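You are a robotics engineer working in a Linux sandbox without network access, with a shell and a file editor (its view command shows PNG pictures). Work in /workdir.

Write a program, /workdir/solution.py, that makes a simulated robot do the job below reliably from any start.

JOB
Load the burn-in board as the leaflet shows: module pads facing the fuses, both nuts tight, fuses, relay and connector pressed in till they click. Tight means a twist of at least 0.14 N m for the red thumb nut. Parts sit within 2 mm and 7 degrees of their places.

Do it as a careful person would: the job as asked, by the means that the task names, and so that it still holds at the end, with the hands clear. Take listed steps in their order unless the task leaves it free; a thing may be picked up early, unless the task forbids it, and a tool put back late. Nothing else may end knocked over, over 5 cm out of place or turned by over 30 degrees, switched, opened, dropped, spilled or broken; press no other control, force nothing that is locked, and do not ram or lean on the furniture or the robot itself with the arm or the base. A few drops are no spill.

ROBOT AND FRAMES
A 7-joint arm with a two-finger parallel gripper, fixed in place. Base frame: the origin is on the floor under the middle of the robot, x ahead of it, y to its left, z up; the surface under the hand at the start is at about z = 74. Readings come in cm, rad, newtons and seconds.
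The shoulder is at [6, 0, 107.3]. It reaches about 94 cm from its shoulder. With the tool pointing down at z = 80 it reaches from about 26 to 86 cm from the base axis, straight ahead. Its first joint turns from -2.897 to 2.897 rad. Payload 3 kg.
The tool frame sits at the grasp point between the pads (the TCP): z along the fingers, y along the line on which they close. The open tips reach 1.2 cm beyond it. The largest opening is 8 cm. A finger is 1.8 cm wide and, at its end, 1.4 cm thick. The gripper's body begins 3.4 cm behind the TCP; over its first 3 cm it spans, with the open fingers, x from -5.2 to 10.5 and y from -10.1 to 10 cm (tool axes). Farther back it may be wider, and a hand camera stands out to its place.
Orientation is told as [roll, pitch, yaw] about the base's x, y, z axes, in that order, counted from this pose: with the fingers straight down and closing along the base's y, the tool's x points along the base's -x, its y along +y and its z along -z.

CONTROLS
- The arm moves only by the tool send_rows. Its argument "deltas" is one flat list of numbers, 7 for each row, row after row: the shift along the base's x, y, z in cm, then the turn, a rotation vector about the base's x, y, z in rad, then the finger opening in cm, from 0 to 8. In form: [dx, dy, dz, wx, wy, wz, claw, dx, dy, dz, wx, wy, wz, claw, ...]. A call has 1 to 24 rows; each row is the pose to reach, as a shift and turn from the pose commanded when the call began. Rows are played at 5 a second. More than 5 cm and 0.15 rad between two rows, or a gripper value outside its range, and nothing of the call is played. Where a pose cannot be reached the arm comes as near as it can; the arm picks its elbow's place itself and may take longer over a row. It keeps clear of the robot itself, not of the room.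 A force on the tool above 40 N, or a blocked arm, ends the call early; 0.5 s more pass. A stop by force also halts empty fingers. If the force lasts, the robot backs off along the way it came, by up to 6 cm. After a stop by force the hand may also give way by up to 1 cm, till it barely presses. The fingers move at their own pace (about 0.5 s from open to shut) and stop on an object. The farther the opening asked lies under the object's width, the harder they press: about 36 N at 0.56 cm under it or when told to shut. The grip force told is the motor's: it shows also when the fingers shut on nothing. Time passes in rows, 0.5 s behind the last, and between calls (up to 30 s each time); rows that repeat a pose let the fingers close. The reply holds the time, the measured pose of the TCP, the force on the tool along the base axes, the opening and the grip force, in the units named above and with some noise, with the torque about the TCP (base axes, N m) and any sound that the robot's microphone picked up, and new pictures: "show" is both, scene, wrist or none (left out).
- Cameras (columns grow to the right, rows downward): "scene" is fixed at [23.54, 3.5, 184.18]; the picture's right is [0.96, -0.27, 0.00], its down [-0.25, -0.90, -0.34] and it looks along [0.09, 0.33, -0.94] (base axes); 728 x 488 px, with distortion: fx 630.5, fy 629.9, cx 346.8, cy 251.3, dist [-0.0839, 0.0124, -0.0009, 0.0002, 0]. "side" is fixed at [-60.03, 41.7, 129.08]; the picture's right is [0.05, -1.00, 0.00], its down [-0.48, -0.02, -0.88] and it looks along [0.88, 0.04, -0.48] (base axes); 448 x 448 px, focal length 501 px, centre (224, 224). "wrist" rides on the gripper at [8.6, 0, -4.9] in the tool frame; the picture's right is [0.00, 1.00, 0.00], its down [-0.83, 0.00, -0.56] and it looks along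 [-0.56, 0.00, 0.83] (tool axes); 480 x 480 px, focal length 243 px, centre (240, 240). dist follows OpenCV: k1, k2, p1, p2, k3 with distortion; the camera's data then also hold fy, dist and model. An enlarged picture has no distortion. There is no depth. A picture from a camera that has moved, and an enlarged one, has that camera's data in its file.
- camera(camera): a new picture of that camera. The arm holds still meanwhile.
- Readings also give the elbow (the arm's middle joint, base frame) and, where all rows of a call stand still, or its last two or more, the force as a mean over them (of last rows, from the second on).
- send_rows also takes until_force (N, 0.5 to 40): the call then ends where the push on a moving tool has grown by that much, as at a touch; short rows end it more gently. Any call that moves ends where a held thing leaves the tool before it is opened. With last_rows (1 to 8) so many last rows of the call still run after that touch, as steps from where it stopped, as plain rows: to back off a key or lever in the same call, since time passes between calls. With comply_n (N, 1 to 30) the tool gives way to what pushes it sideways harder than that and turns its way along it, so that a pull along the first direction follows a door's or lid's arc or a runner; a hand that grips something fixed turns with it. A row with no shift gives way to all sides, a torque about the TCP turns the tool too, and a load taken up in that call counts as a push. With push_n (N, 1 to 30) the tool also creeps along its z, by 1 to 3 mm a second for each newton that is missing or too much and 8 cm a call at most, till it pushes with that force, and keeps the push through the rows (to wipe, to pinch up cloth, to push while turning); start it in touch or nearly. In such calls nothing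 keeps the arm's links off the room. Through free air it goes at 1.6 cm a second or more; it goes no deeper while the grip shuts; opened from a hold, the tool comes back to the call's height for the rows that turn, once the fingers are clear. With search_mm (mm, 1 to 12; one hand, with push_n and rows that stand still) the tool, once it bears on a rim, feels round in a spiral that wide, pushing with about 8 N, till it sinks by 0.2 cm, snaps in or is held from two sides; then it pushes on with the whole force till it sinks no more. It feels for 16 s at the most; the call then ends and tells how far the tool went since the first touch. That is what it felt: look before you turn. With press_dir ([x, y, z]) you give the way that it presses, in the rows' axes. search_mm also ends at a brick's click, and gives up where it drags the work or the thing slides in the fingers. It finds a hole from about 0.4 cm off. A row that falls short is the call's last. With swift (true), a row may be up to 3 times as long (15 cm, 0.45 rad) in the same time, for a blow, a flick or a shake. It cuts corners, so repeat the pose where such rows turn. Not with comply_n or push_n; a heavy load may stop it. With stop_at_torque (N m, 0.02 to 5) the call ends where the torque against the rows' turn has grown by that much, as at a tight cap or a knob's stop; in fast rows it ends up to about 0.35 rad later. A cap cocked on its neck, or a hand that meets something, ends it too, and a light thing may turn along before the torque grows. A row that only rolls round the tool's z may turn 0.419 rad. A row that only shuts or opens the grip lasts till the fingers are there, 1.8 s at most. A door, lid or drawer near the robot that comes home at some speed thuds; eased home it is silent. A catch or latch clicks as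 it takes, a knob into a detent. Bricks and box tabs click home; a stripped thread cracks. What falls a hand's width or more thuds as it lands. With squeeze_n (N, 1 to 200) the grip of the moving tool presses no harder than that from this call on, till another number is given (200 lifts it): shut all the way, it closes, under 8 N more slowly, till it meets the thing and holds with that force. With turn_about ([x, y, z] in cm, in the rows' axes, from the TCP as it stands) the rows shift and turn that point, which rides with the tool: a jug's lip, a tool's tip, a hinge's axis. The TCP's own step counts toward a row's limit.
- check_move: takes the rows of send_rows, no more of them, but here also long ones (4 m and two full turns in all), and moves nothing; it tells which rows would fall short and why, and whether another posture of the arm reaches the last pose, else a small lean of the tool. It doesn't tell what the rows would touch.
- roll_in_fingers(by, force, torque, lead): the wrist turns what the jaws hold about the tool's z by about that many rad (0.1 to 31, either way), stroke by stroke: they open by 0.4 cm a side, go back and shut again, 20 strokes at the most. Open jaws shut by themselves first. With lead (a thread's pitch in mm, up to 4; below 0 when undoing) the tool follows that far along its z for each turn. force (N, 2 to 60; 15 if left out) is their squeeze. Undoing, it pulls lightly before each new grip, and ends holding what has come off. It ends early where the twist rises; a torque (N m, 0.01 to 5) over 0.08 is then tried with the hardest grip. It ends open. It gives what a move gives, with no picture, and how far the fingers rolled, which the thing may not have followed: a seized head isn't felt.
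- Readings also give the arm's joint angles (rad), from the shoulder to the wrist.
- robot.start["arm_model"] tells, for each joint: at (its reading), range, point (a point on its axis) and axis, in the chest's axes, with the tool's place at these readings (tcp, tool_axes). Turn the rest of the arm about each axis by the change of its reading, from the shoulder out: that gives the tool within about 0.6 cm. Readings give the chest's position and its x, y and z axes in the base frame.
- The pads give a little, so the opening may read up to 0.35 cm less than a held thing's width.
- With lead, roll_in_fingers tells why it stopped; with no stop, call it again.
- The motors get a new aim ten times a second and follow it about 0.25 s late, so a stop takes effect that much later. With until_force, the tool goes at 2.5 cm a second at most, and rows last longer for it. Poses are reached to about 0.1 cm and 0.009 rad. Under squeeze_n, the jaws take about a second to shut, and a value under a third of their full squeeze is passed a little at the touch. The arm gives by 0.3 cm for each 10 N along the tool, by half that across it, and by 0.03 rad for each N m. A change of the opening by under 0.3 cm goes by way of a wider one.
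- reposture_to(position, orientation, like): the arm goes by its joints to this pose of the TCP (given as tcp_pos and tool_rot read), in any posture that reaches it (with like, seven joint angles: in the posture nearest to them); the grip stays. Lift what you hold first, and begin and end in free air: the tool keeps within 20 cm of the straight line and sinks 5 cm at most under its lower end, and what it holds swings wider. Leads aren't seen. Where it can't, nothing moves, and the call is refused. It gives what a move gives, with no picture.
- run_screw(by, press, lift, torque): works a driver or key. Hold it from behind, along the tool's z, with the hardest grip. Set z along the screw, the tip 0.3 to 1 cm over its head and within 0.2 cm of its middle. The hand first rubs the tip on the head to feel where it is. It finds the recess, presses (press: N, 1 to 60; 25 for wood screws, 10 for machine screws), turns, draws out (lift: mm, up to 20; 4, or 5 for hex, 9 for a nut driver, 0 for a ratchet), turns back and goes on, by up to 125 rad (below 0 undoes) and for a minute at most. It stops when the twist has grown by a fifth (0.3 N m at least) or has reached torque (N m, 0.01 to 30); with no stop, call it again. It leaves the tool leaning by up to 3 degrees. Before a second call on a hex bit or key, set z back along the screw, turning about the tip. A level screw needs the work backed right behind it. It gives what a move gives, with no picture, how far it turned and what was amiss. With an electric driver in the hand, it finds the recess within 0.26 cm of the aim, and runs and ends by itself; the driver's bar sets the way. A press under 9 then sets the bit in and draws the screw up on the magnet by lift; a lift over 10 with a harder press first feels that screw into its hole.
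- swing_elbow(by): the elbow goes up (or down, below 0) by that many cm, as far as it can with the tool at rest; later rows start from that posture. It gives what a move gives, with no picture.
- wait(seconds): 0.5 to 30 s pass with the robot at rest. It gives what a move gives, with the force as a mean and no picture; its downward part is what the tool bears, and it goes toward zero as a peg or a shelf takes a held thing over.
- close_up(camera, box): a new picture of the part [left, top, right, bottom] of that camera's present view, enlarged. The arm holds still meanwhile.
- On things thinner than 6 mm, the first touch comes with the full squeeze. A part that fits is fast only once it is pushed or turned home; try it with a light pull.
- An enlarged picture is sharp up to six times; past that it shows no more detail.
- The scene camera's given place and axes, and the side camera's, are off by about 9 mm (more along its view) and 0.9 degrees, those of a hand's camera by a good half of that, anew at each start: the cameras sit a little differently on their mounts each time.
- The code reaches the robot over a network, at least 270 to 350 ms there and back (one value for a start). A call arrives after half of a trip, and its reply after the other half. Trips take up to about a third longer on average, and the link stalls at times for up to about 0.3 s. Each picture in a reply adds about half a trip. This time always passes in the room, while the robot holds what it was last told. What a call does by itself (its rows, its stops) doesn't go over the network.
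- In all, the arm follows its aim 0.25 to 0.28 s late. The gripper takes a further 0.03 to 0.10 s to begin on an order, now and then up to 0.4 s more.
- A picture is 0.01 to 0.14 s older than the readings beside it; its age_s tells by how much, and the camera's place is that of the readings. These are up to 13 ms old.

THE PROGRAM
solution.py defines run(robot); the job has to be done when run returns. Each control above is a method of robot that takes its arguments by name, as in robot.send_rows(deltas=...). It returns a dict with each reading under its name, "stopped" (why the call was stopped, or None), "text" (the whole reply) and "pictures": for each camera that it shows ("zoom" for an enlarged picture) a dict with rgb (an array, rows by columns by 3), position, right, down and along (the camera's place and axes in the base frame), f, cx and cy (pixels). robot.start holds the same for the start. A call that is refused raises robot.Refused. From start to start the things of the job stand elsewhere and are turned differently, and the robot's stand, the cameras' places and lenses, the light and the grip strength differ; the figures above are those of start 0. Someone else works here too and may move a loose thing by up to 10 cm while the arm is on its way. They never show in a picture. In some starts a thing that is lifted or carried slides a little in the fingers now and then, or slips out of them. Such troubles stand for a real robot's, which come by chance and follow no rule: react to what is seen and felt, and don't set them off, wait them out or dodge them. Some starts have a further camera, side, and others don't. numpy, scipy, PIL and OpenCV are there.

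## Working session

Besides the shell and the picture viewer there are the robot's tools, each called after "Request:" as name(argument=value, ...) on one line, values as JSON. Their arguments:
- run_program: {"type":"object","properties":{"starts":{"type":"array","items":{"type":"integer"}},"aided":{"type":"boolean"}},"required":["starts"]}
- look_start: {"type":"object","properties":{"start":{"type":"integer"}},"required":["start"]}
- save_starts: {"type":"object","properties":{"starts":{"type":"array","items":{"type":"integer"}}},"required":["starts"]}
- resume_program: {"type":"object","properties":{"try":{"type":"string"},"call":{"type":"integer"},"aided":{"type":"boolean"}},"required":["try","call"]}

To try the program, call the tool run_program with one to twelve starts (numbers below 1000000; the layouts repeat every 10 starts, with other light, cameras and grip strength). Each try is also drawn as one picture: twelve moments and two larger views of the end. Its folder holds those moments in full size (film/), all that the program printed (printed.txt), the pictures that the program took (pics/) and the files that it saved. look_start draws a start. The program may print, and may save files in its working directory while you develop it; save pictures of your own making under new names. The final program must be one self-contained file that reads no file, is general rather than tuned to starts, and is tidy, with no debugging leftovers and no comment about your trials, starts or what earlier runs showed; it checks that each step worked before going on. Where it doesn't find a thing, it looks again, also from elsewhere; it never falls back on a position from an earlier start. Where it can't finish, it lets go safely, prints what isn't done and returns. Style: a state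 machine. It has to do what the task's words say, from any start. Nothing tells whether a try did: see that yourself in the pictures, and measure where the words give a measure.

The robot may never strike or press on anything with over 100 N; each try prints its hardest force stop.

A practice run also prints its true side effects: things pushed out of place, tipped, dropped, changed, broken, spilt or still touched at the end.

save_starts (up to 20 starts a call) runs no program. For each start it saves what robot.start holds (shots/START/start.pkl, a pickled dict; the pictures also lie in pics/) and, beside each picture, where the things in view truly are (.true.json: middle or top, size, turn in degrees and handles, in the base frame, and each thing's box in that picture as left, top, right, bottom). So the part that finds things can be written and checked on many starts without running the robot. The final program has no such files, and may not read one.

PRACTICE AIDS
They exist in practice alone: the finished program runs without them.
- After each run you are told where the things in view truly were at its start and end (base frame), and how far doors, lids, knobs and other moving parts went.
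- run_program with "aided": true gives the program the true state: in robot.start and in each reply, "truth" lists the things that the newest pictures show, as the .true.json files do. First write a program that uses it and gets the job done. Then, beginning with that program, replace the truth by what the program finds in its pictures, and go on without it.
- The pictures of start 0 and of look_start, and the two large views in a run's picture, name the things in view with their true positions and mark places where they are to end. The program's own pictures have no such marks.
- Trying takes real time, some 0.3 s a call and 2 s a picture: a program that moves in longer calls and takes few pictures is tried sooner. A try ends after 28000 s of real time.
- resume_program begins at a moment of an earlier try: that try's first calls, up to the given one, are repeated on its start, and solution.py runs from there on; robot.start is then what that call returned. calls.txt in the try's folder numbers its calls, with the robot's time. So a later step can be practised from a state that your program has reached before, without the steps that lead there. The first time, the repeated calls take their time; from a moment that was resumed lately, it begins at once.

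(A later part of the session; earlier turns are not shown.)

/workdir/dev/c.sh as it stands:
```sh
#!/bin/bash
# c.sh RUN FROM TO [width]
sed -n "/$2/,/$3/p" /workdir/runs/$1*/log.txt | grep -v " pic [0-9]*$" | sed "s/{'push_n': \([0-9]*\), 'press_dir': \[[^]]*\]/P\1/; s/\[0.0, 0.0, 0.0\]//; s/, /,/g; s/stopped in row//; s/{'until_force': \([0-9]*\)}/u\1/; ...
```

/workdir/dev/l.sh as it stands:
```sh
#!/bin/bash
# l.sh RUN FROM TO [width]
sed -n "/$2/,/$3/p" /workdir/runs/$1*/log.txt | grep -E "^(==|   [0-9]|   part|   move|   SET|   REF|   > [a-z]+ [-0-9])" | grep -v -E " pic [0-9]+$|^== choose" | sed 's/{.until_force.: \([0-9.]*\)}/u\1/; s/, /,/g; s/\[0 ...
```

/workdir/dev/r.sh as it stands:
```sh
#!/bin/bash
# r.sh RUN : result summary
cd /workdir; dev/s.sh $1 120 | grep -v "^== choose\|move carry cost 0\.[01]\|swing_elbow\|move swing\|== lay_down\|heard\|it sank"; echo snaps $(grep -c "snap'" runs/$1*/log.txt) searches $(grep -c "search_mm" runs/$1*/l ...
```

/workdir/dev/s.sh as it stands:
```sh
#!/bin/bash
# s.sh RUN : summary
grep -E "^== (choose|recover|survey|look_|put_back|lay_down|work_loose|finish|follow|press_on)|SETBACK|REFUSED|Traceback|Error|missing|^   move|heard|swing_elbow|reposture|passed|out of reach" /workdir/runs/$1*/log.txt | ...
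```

```bash
cd /workdir; cat src/35_world.py src/20_models.py
```

```text
# --------------------------------------------------------------------------------------- world

TABLE_COLOUR = np.array([128, 143, 150])


def white_balance(view, board):
    """The gains that give the table before and behind the board its usual colour."""
    spots = np.array([(x, y, -BOARD_HEIGHT) for x in range(-12, 13) for y in (-16, -14, -12, 11, 13)])
    return TABLE_COLOUR / np.maximum(np.median(view.sample(view.project(board @ spots)[None])[0], axis=0), 30)


class Terrain:
    """How high the things stand over each spot of the table."""

    CELL = 0.1
    CORNER, SIZE = np.array([-75, -35]), np.array([1500, 800])

    def __init__(self, table, things, heights=None):
        self.table = table
        self.heights = np.zeros(self.SIZE, np.float32) if heights is None else heights.copy()
        self.widened = {}
        for shape, pose in things:
            self._add(shape, table.inv @ pose)

    def _cells(self, points):
        return np.clip(np.round((points[..., :2] - self.CORNER) / self.CELL).astype(int), 0, self.SIZE - 1)

    def _add(self, shape, pose):
        for index, corners in enumerate(shape.corners):
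            cells = self._cells(pose @ corners)
            (x0, y0), (x1, y1) = cells.min(0), cells.max(0) + 1
            spots = np.moveaxis(np.mgrid[x0:x1, y0:y1], 0, -1) * self.CELL + self.CORNER
            origins = pose.inv @ np.concatenate([spots, np.full((*spots.shape[:2], 1), 100)], -1)
            patch = self.heights[x0:x1, y0:y1]
            np.maximum(patch, 100 - shape.entry(index, origins, -pose.rot[2]), out=patch)

    def heights_within(self, margin):
        if margin not in self.widened:
            size = 2 * round(margin / self.CELL) + 1
            around = cv2.getStructuringElement(cv2.MORPH_ELLIPSE if margin < 1 else cv2.MORPH_RECT, (size, size))
            self.widened[margin] = cv2.dilate(self.heights, around)
        return self.widened[margin]

    def intrusion(self, points, margin):
        """How far the points would have to rise to lie over all that is within margin of them."""
        local = self.table.inv @ points
        return float((self.heights_within(margin)[tuple(self._cells(local).T)] - local[:, 2]).max())

    def floor(self, point):
        """The point on the surface that a small part would rest on there."""
        x, y = self._cells(self.table.inv @ point)
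        patch = self.heights[max(x - 8, 0):x + 9, max(y - 8, 0):y + 9]
        return np.r_[point[:2], self.table.pos[2] + np.median(patch)]


class Part:
    """One of the parts: where it is, whether it is set in, and how often it has given trouble."""

    def __init__(self, kind, pose):
        self.kind, self.pose = kind, pose
        self.installed, self.troubles = False, 0

    @property
    def middle(self):
        return self.pose @ self.kind.shape.middle


class World:
    """All that is known to be on the table."""

    def __init__(self, board):
        self.board = self.laid_board = board
        self.table = board.raised(-BOARD_HEIGHT)
        self.fixtures = {shape: board @ usual for shape, _, usual in FIXTURES}
        self.clutter, self.parts, self.refuted = [], [], []
        self.ground = self.lay_ground()

    def lay_ground(self):
        self.laid_board = self.board
        installed = [(part.kind.shape, part.pose) for part in self.parts if part.installed]
        return Terrain(self.table, [(BOARD, self.board), *self.fixtures.items(), *installed])

    def install(self, part):
        part.installed = True
        self.ground = self.lay_ground()

    def things(self, but=None):
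        parts = [(part.kind.shape, part.pose) for part in self.parts if part is not but]
        return [(BOARD, self.board), *self.fixtures.items(), *parts]

    def terrain(self, but=None):
        parts = [(part.kind.shape, part.pose) for part in self.loose() if part is not but]
        return Terrain(self.table, parts + self.clutter, self.ground.heights)

    def loose(self, kind=None):
        return [part for part in self.parts if not part.installed and kind in (None, part.kind)]

    def on_board(self, part):
        return BOARD.distance((self.board.inv @ part.middle * (1, 1, 0))[None])[0] < 0.3

    def missing(self, kind):
        return kind.count - sum(part.kind is kind for part in self.parts)

    def move_board(self, board):
        """Take a new pose for the board, and for all that is set into it."""
        for part in self.parts:
            if part.installed:
                part.pose = board @ self.board.inv @ part.pose
        self.board = board
        if np.abs(self.laid_board.step_to(board) * (1, 1, 1, 10, 10, 10)).max() > 0.08:
            self.ground = self.lay_ground()

    def track_board(self, view, start=None):
        """Follow the board, which slides a little as it is worked on; tells whether it was seen."""
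        start = start or self.board
        covers = [part for part in self.parts if part.installed and part.kind is PLATE]
        others = [(part.kind.shape, start @ self.board.inv @ part.pose if part.installed else part.pose)
                  for part in self.parts if part not in covers]
        shape = COVERED_BOARD if covers else BOARD
        board, share = fit([view], shape, start, SLIDING, (0.5, 0.3, 0.15, 0.1, 0.07), others, (1, 1, 0.01))
        self.share = share
        if share > 0.5:
            self.move_board(board)
        return share > 0.5

    def find_board(self, view):
        """Place the board anew from a picture of all of it; tells whether it was seen."""
        guesses = [self.board.nudged(np.r_[0, 0, 0, 0, 0, yaw]) for yaw in np.arange(-30, 31, 3) * DEG]
        return self.track_board(view) or self.track_board(view, search(view, BOARD, guesses, 12)[0][1])

    def drop_absent(self, view):
        """Forget the modules that a view of the open board does not show in their sockets."""
        if not any(part.installed and part.kind is PLATE for part in self.parts):
            for part in [part for part in self.parts if part.installed and part.kind is MODULE]:
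                if fit([view], MODULE.shape, part.pose, SLIDING, (0.15, 0.1), self.things(but=part), 0.03)[1] < 0.22:
                    self.parts.remove(part)

    def find_fixtures(self, views):
        """Place the trays and the leaflet; tells whether all were seen."""
        shares = []
        for shape, mark, usual in FIXTURES:
            guesses = [(self.board @ usual).nudged(np.r_[0, 0, 0, 0, 0, yaw]) for yaw in np.arange(-24, 25, 2) * DEG]
            starts = [self.fixtures[shape], *(search(view, mark, guesses, 14)[0][1] for view in views if view.wide)]
            fits = [fit(views, shape, start, SLIDING, (2, 1, 0.5, 0.25, 0.12)) for start in starts]
            self.fixtures[shape], share = max(fits, key=lambda result: result[1])
            shares.append(share)
        self.ground = self.lay_ground()
        return min(shares) > 0.3

    def unexplained(self, view, colours):
        """For each colour the patches of it in a view that none of the known things accounts for."""
        middle = view.at_height(view.size / 2, self.table.pos[2] + 1)
        scale = view.scale(middle)
        plan = Plan(view, middle, min(0.7 * view.size[0] / scale, 60), min(scale, 10), self.things())
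        return {colour: blobs(plan, colour) for colour in colours}

    def best_poses(self, kind, rests, view, point, slack, count, known):
        """The few best (score, pose) of a part resting near a point, each in another rest or yaw."""
        floor = self.ground.floor(point)
        step = min(15 * DEG, 0.7 / kind.shape.radius)
        guesses = [kind.resting(turn(EZ * yaw) @ rest, floor) for rest in rests for yaw in kind.yaws(rest, step)]
        best = []
        for score, pose in search(view, kind.shape, guesses, slack, known):
            if all(kind.difference(pose, other)[1] > 0.5 for _, other in best):
                best.append((score, pose))
                if len(best) == count:
                    break
        return best

    def put_down(self, kind, pose):
        """The pose moved up or down onto the surface under it."""
        return kind.resting(pose.rot, self.ground.floor(pose @ kind.shape.middle))

    def sightings(self, view, kinds, rests, freedom):
        """(merit, part) for each way to explain a patch of colour in a view as a missing part."""
        kinds = [kind for kind in kinds if self.missing(kind) and view.wide == (kind is PLATE)]
        patches = self.unexplained(view, {cue for kind in kinds for cue in kind.cues}) if kinds else {}
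        known = self.things()
        for kind in kinds:
            radius, tried = kind.shape.radius, []
            for patch in (patch for cue in kind.cues for patch in patches[cue]):
                if not (radius ** 2 / 20 < patch.area < 8 * radius ** 2 and view.shows(view.project(patch.middle), 15)
                        and (self.table.inv @ patch.middle)[1] > TABLE_FRONT
                        and all(np.linalg.norm(patch.middle - other) > 0.6 * radius for other in tried)):
                    continue
                tried.append(patch.middle)
                poses = self.best_poses(kind, kind.rests[:rests], view, patch.middle, 0.8 + 0.5 * radius, 3, known)
                for score, pose in poses:
                    if score > max(0.5 * kind.contrast, 0.8 * poses[0][0]):
                        pose, share = fit([view], kind.shape, self.put_down(kind, pose), freedom,
                                          (0.5, 0.25, 0.12), known)
                        part = Part(kind, pose)
                        doubt = sum(old.kind is kind and self.overlap(part, old) for old in self.refuted)
                        yield min(score / kind.contrast, 1) * share * 0.75 ** doubt, part

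    def find_parts(self, views):
        """Add the missing parts that the views show: first those that plainly rest as usual."""
        for kinds, rests, freedom, least in (([PLATE], 1, FREE, 0.3), (KINDS, 1, SLIDING, 0.62), (KINDS, None, SLIDING, 0.5),
                                             ([MODULE], 1, SLIDING, 0.35), (KINDS, None, ROCKING, 0.35)):
            found = [sighting for view in views for sighting in self.sightings(view, kinds, rests, freedom)]
            for merit, part in sorted(found, key=lambda sighting: -sighting[0]):
                if merit > least and self.missing(part.kind) and not any(self.overlap(part, old) for old in self.parts):
                    if part.kind is PLATE:
                        part.pose = fit(views, PLATE.shape, part.pose, FREE, (1, 0.5, 0.25, 0.12), self.things())[0]
                    self.parts.append(part)

    def locate(self, part, views):
        """Place a part exactly from close views in two directions; tells whether it is there."""
        kind, others = part.kind, self.things(but=part)
        rests = kind.rests[:1 if kind is PLATE else None]
        starts = [self.put_down(kind, pose) for _, pose in self.best_poses(kind, rests, views[0], part.middle, 2.5, 4, others)]
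        pose, share = fit_from_many(views, kind.shape, (part.pose, *starts), others)
        part.share = share
        rests_there = -1.0 < self.terrain(but=part).intrusion(pose @ kind.points, 0.3) < 1.5
        if share < (0.45 if rests_there else 0.7):
            return False
        pose = kind.squared(pose, self.board.rot[:, 0])
        ups = [(same.rot.T @ rest[2]) for rest in kind.rests for same in kind.symmetries]
        up = pose.rot @ max(ups, key=lambda up: up @ pose.rot[2])
        resting = self.put_down(kind, pose.swung(align(up, EZ), pose @ kind.shape.middle))
        shift, angle = kind.difference(pose, resting)
        part.snap = f"{shift:.2f} {angle:.3f}"
        if shift < 0.12 and angle * kind.shape.radius < 0.12:
            pose = fit(views, kind.shape, resting, SLIDING, (0.12, 0.07), others)[0]
        part.pose = kind.squared(pose, self.board.rot[:, 0])
        return True

    def locate_in_hand(self, part, view, guesses, spread):
        """Place a held part exactly, from the best of some guesses; tells whether it was seen.

        `spread` is how far off a guess may be along the tool's axes and about them.
        """
        shape, others, axes = part.kind.shape, self.things(but=part), view.tool.rot.T
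        fits = []
        for guess in guesses:
            shifts = np.c_[axes, np.zeros((3, 3))]
            turns = np.c_[np.cross(axes, guess.pos - guess @ shape.middle), axes]
            pose, share = fit([view], shape, guess, np.r_[shifts, turns], (0.25, 0.15, 0.1, 0.06), others, spread)
            off = np.r_[axes @ (pose @ shape.middle - guess @ shape.middle), axes @ guess.step_to(pose)[3:]]
            strain = np.sum((off / spread) ** 2)
            fits.append((share - 0.02 * strain, share, pose))
        merit, share, pose = max(fits, key=lambda result: result[0])
        part.share, part.snap = share, f"{len(fits)} {merit:.2f} {(axes @ (pose @ shape.middle - part.middle)).round(2)} {(axes @ part.pose.step_to(pose)[3:]).round(3)}"
        if merit > 0.3:
            part.pose = pose
        return merit > 0.3

    def fit_on_axis(self, part, view, start):
        """The (pose, share) of a part that may sit higher or lower in its slot, and a little to one side."""
        freedom = np.array([FREE[2], np.r_[view.tool.rot[:, 1], 0, 0, 0]])
        return fit([view], part.kind.shape, start, freedom, (0.5, 0.3, 0.15, 0.07), self.things(but=part))

    @staticmethod
    def overlap(a, b):
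        if np.linalg.norm(a.middle - b.middle) > a.kind.shape.radius + b.kind.shape.radius:
            return False
        a, b = sorted((a, b), key=lambda part: part.kind.shape.radius)
        return np.mean(b.kind.shape.distance(b.pose.inv @ a.pose @ a.kind.points) < 0.15) > 0.2

    def find_clutter(self, views):
        """Keep the fingers off whatever else is brightly coloured, such as leads."""
        self.clutter = []
        for view in (view for view in views if not view.wide):
            for patches in self.unexplained(view, PAINTS).values():
                for patch in (patch for patch in patches if patch.area > 1.5):
                    shape = Shape(box("", 0, 0, *(patch.size + 0.6), -1, 0.3))
                    self.clutter.append((shape, flat_pose(*patch.middle, patch.yaw)))


# -------------------------------------------------------------------------------------- models
# The board's frame lies in the middle of its top: x to the right, y away from the fuses.
# A part's frame lies in the middle of its foot, turned as the leaflet shows it on the board.

TABLE_GUESS = 74.0
BOARD_HEIGHT = 1.42
TABLE_FRONT = -22.5  # the y beyond which the table has ended
SOCKETS = [(x, y) for y in (5.4, 0.2) for x in (-6.6, -0.4, 5.8)]
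STUD_ROW = 2.8
STUDS = [(-10.8, STUD_ROW), (10.8, STUD_ROW)]
FUSE_HOLDERS = {"purple": -9.8, "orange": -5.8, "red": -1.8}
RELAY_HOLDER, LOOP_HOLDER, HOLDER_ROW = 3.6, 9.2, -5.6
PLATE_FOOT, PLATE_TOP, STUD_TOP = 3.77, 4.27, 5.48
LENS = 0.35  # how far a module's lens sits off its middle
TIP, PAD = 1.2, 1.8  # from the TCP to the finger tips, and the side of a finger's square pad

BOARD = Shape(
    box("", 0, 0, 26.8, 17.2, -BOARD_HEIGHT, -0.25),
    box("green", 0, 0, 26.18, 16.57, -0.25, 0),
    *[box("cream", x, y, 4.1, 2.92, 0, 0.69) for x, y in SOCKETS],
    *[box("black", x, HOLDER_ROW, 2.2, 0.88, 0, 0.87) for x in FUSE_HOLDERS.values()],
    box("black", RELAY_HOLDER, HOLDER_ROW, 2.65, 2.06, 0, 0.8),
    box("green", LOOP_HOLDER, HOLDER_ROW, 3.0, 1.28, 0, 0.9),
    *[rod("", x, y, 1.1, 0, 0.5) for x, y in STUDS],
    *[rod("", x, y, 0.6, 0.5, STUD_TOP) for x, y in STUDS])


def frame(colour, x, y, size_x, size_y, wall, low, high):
    """Four walls round a rectangle of the given outer size."""
    return [*(box(colour, x + side * (size_x - wall) / 2, y, wall, size_y, low, high) for side in (-1, 1)),
            *(box(colour, x, y + side * (size_y - wall) / 2, size_x, wall, low, high) for side in (-1, 1))]


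def tray(size_x, *fittings):
    return Shape(box("", 0, 0, size_x, 26, 0, 0.5), *frame("", 0, 0, size_x, 26, 0.4, 0.5, 1.0), LABEL, *fittings)


LABEL = box("yellow", 0, -11.9, 6.2, 1.0, 0.5, 0.51)
LEFT_TRAY = tray(
    19.6,
    *[wall for x in (-5.8, 0, 5.8) for y in (4.0, 9.2) for wall in frame("black", x, y, 4, 2.8, 0.18, 0.5, 0.78)],
    *[rod("black", x, y, 0.96, 0.5, 1.0) for x in (-5.8, 0, 5.8) for y in (-2.2, -7.6)])
RIGHT_TRAY = tray(
    26.2,
    *[box("black", x, -2.2, 2.14, 0.82, 0.5, 1.33) for x in (-9.2, -4.2, 0.8)],
    box("black", 7.2, -2.2, 2.5, 1.9, 0.5, 1.37), box("black", 7.2, -8, 3.1, 1.4, 0.5, 1.38),
    *[rod("black", x, -8, 0.48, 0.5, 1.0) for x in (-8, -1.6)],
    *[box("black", x, 7.7, 0.78, 6.55, 0.5, 1.4) for x in (-7, 7)])
LEAFLET = Shape(box("cream", 0, 15, 42, 30, -0.3, 0))
LEAFLET_FOOT = Shape(box("cream", 0, 1.5, 42, 3, -0.3, 0))

# What stands round the board, the piece of it to look for, and about where to begin looking.
FIXTURES = [(LEFT_TRAY, LEFT_TRAY, Pose((-25.5, -1.5, -BOARD_HEIGHT))),
            (RIGHT_TRAY, RIGHT_TRAY, Pose((29, -1.5, -BOARD_HEIGHT))),
            (LEAFLET, LEAFLET_FOOT, Pose((2, 17, 0.55 - BOARD_HEIGHT), turn(EX * 60.3 * DEG)))]


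class Hold:
    """A block of a part that the pads can bear on, closing along one of its axes, at some cost.

    With `axes` of its own it is a mere strip: down the side of a cylinder, or from corner to corner.
    `give` is how far the fingers may close beyond its width, `lift` how far over its centre the pads go.
    """

    def __init__(self, axis, centre, size, cost=0.0, axes=None, give=0.45, lift=0.0):
        self.strip = axes is not None
        axes = axes.T if self.strip else np.eye(3)
        self.axis, self.across, self.centre, self.width = axes[axis], axes[axis - 1], centre, size[axis]
        self.cost, self.give, self.aim = cost, give, centre + EZ * lift
        steps = [[0] if index == axis else np.linspace(-0.46, 0.46, 12) for index in range(3)]
        self.face = centre + np.stack(np.meshgrid(*steps), -1).reshape(-1, 3) * size @ axes
        self.area = np.prod(size) / self.width

    def cover(self, tool):
        """The share of its face that lies between the pads, for a tool pose in the part's frame."""
        local = tool.inv @ self.face
        return np.mean((np.abs(local[:, 0]) < PAD / 2) & (np.abs(local[:, 2] - TIP + PAD / 2) < PAD / 2))


class Kind:
    """A kind of part: how it looks, how it can lie and how it can be held.

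    `cues` are the colours that give it away, `downs` its directions that can point down when it
    rests (the usual one first), `symmetry` how often in a turn it looks the same, `max_lean` the
    most that the hand may lean when it sets the part in, `contrast` how well it usually stands out,
    `clearance` the room to leave under the finger tips, `sway` how far it may lean when it is let go.
    `spare_holds` serve only to bring it to a better place.
    """

    def __init__(self, name, count, shape, cues, downs, holds, symmetry,
                 max_lean=20, contrast=0.8, clearance=0.2, sway=20, spare_holds=()):
        self.name, self.count, self.shape, self.cues = name, count, shape, cues
        self.holds, self.spare_holds = tuple(holds), tuple(spare_holds)
        self.max_lean, self.contrast, self.clearance, self.sway = max_lean * DEG, contrast, clearance, sway * DEG
        self.round = shape.round
        self.spins = [Pose(rot=turn(EZ * 2 * np.pi * step / symmetry)) for step in range(symmetry)]
        flip = Pose(2 * shape.middle, turn(EX * np.pi))
        self.symmetries = self.spins + [spin @ flip for spin in self.spins if self.round]
        self.points = shape.surface(0.5)
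        self.rests = [align(np.array(down, float), -EZ) if down[2] < 1 else flip.rot for down in downs]

    def resting(self, rot, point):
        """The pose, turned as rot, that rests on a point with its middle over it."""
        middle = rot @ self.shape.middle
        return Pose(point - np.r_[middle[:2], (self.shape.points @ rot[2]).min()], rot)

    def swayed(self, pose, rot):
        """A resting pose tipped over by a rotation, so that it still touches the same surface."""
        return self.resting(rot @ pose.rot, np.r_[(pose @ self.shape.middle)[:2], (pose @ self.shape.points)[:, 2].min()])

    def yaws(self, rest, step):
        """The yaws that make a difference to the part in a rest."""
        upright = abs(rest[2, 2]) > 0.99
        span = 2 * np.pi / len(self.spins) if upright else np.pi if self.round else 2 * np.pi
        return [0.0] if upright and self.round else np.arange(0, span - 0.01, step)

    def squared(self, pose, along):
        """A round part's pose spun so that its x is level, and `along` if the part stands on end."""
        if not self.round:
            return pose
        axis = pose.rot[:, 2] * np.copysign(1, pose.rot[2, 2])
        level = unit(np.cross(EZ, axis) if axis[2] < 0.98 else along - axis * (axis @ along))
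        rot = np.c_[level, np.cross(axis, level), axis]
        return Pose(pose @ self.shape.middle - rot @ self.shape.middle, rot)

    def rough_holds(self, pose):
        """Level holds from corner to corner: good enough to lift the part out of a tight spot."""
        holds, points = [], self.shape.surface(0.15)
        for yaw in np.arange(0, 180, 15) * DEG:
            axes = pose.rot.T @ turn(EZ * yaw)
            local = points @ axes
            ends = [local[side * local[:, 0] > (side * local[:, 0]).max() - 0.1] for side in (-1, 1)]
            size = np.abs(ends[1].mean(0) - ends[0].mean(0))
            if size[1:].max() < 1.1:
                size = np.array([np.ptp(local[:, 0]), size[1] + 0.1, size[2] + min(np.ptp(end[:, 2]) for end in ends) + 0.05])
                centre = axes @ (ends[0].mean(0) + ends[1].mean(0)) / 2
                holds.append(Hold(0, centre, size, 2 + size[1], axes, give=size[0] / 2))
        return tuple(holds)

    def difference(self, a, b):
        """How far two poses lie apart, in cm and rad, for all that can be seen of the part."""
        shift = np.linalg.norm(a @ self.shape.middle - b @ self.shape.middle)
        if self.round:
            return shift, float(np.arccos(min(abs(a.rot[:, 2] @ b.rot[:, 2]), 1)))
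        return shift, min(np.linalg.norm((a @ same).step_to(b)[3:]) for same in self.symmetries)


def block(low, high, size_x, size_y, cost_x=0.0, cost_y=0.0):
    """The holds across a block; a cost of None leaves one out."""
    centre, size = EZ * (low + high) / 2, np.array([size_x, size_y, high - low])
    return [Hold(axis, centre, size, cost) for axis, cost in enumerate((cost_x, cost_y)) if cost is not None]


def barrel(low, high, diameter, x=0.0, step=30, **options):
    """The holds across a cylinder."""
    centre, size = np.array([x, 0, (low + high) / 2]), np.array([diameter, 0.5, high - low])
    return [Hold(0, centre, size, axes=turn(EZ * yaw), **options) for yaw in np.arange(0, 180, step) * DEG]


ANY_FACE = [-EZ, EY, EX, EZ]


def fuse(colour):
    shape = Shape(box("metal", 0, 0, 1.43, 0.2, 0, 0.64), box(colour, 0, 0, 1.89, 0.46, 0.64, 1.88))
    lengthwise = Hold(2, EZ * 0.94, np.array([1.43, 0.4, 1.88]), 2.0)
    return Kind(f"{colour} fuse", 1, shape, [colour], [EY, EX, EZ], [*block(0.64, 1.88, 1.89, 0.46), lengthwise], 2,
                contrast=0.6, clearance=0.02, sway=35)


MODULE = Kind("module", 6, Shape(
    box("dark green", 0, 0, 3.39, 2.17, 0, 0.29), box("white", 0, 0, 3.26, 2.03, 0.29, 1.15),
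    box("dark green", -1.055, -0.49, 0.97, 0.83, 1.15, 1.19), box("dark", 1.43, 0.29, 0.35, 0.78, 1.15, 1.29),
    rod("dark", LENS, 0, 1.6, 1.15, 1.43), rod("metal", LENS, 0, 1.6, 1.43, 1.65),
    rod("dark", LENS, 0, 1.48, 1.65, 1.71), rod("dark", LENS, 0, 1.0, 1.71, 2.61)),
    ["dark", "dark green"], [-EZ, (0, 1, 0.08), (0, -1, 0.08), (1, 0, 0.08), (-1, 0, 0.08), (-0.7, 0, 0.7), (0.88, 0, 0.48)],
    block(0.29, 1.15, 3.26, 2.03, cost_x=0.6), 1, max_lean=30, contrast=0.3, clearance=0.15,
    spare_holds=barrel(1.75, 2.6, 1.0, LENS, 15, cost=3.0, lift=0.85))
HOOD = Kind("hood", 6, Shape(rod("black", 0, 0, 1.5, 0, 1.78)),
            ["black"], [-EZ, EY], barrel(0, 1.78, 1.5), 12, contrast=0.72)
PLATE = Kind("plate", 1, Shape(
    box("blue", 0, 0, 24, 7.8, 0, 0.5), box("black", 0, 0, 8.9, 1.28, 0.5, 2.15),
    *[rod("black", x, y, 0.76, 0.49, 0.501) for x in (-6.2, 0, 6.2) for y in (-2.6, 2.6)],
    *[rod("black", x, 0, 0.68, 0.49, 0.501) for x in (-10.8, 10.8)]),
    ["blue"], [-EZ], block(1.5, 2.15, 8.9, 1.28, cost_x=None), 2, contrast=0.6)
NUT = Kind("nut", 2, Shape(rod("red", 0, 0, 2.21, 0.075, 1.35), rod("red", 0, 0, 2.06, 0, 1.425),
                           rod("metal", 0, 0, 0.67, -0.001, 1.426)),
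           ["red"], [-EZ, EY], barrel(0, 1.4, 2.2), 12)
FUSES = {colour: fuse(colour) for colour in FUSE_HOLDERS}
RELAY = Kind("relay", 1, Shape(box("black", 0, 0, 1.55, 1.05, 0, 0.73), box("yellow", 0, 0, 2.54, 1.92, 0.73, 3.19)),
             ["yellow"], ANY_FACE, block(0.73, 3.19, 2.54, 1.92), 2, sway=6)
CONNECTOR = Kind("connector", 1, Shape(box("green", 0, 0, 2.36, 0.63, 0, 0.85),
                                       box("green", 0, 0, 2.96, 1.33, 0.85, 2.6),
                                       *[rod("metal", x, 0, 0.32, 2.6, 2.601) for x in (-1, -0.5, 0, 0.5, 1)]),
                 ["green"], ANY_FACE, block(0.85, 2.6, 2.96, 1.33), 2, sway=3)
KINDS = [PLATE, MODULE, HOOD, NUT, *FUSES.values(), RELAY, CONNECTOR]
COVERED_BOARD = Shape(*BOARD.pieces, *[
    piece._replace(y=piece.y + STUD_ROW, low=piece.low + PLATE_FOOT, high=piece.high + PLATE_FOOT)
    for piece in PLATE.shape.pieces])


# A place on the board: the part's pose there, how far above that it meets the mouth, from which
# height on it has surely gone in, and whether it has to be pressed home.
Slot = namedtuple("Slot", "name kind pose depth entered clicks", defaults=[False])
# A turn of a nut up to a torque.  The plate rocks on the hoods, so the nuts are drawn up in turns.
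Twist = namedtuple("Twist", "name nut torque")
TIGHT = 0.22  # N m, with a margin over the 0.14 that the job asks for
STEPS = [
    *[Slot(f"module {number}", MODULE, Pose((x, y, 0.28)), 0.41, 0.2) for number, (x, y) in enumerate(SOCKETS, 1)],
    *[Slot(f"hood {number}", HOOD, Pose((x + LENS, y, 1.99)), 0.9, 0.3) for number, (x, y) in enumerate(SOCKETS, 1)],
    Slot("plate", PLATE, Pose((0, STUD_ROW, PLATE_FOOT)), STUD_TOP - PLATE_FOOT, 0.4),
    Slot("nut 1", NUT, Pose((*STUDS[0], PLATE_TOP)), STUD_TOP - PLATE_TOP, 0.9), Twist("running nut 1 down", "nut 1", 0),
    Slot("nut 2", NUT, Pose((*STUDS[1], PLATE_TOP)), STUD_TOP - PLATE_TOP, 0.9), Twist("running nut 2 down", "nut 2", 0.1),
    Twist("tightening nut 1", "nut 1", TIGHT), Twist("tightening nut 2", "nut 2", TIGHT),
    *[Slot(f"{colour} fuse", FUSES[colour], Pose((x, HOLDER_ROW, 0.23)), 0.64, 0.45, True)
      for colour, x in FUSE_HOLDERS.items()],
    Slot("relay", RELAY, Pose((RELAY_HOLDER, HOLDER_ROW, 0.07)), 0.73, 0.56, True),
    Slot("connector", CONNECTOR, Pose((LOOP_HOLDER, HOLDER_ROW, 0.05)), 0.85, 0.66, True)]


# A fuse that lies flat is pinched by its top end and swung upright round the plate's front edge.
# Its pivot, the tool's pose in its frame, and the pivot's way as (y, z) from the lower rim of that edge.
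PIVOT = np.array([0, 0, 1.44])
PINCH = Pose((0, 0.99, 1.9), np.c_[EZ, -EX, -EY])
PLATE_EDGE = np.array([-3.15, -1.1, PLATE_FOOT])
SWING = [(-2.2, 1.0), (-2.2, -0.4), (-1.05, -0.4), (-0.95, 0.3), (-0.65, 1.15), (0.1, 1.65), (-1.0, 1.7)]
SWING_SLIP = np.array([0.35, 0, 0.25])  # about how far the pivot slides between the pads meanwhile


def fingers(width):
    """The two fingers, in the tool's frame, at a given opening."""
    return Shape(*[piece for side in (-1, 1) for piece in (
        box("", 0, side * (width / 2 + 0.7), PAD, 1.4, TIP - PAD, TIP),
        box("", 0, side * (width / 2 + 1.4), 2.0, 1.2, -1.6, -0.6),
        box("", 0, side * (width / 2 + 2.0), 2.2, 1.5, -3.4, -1.6))])
```

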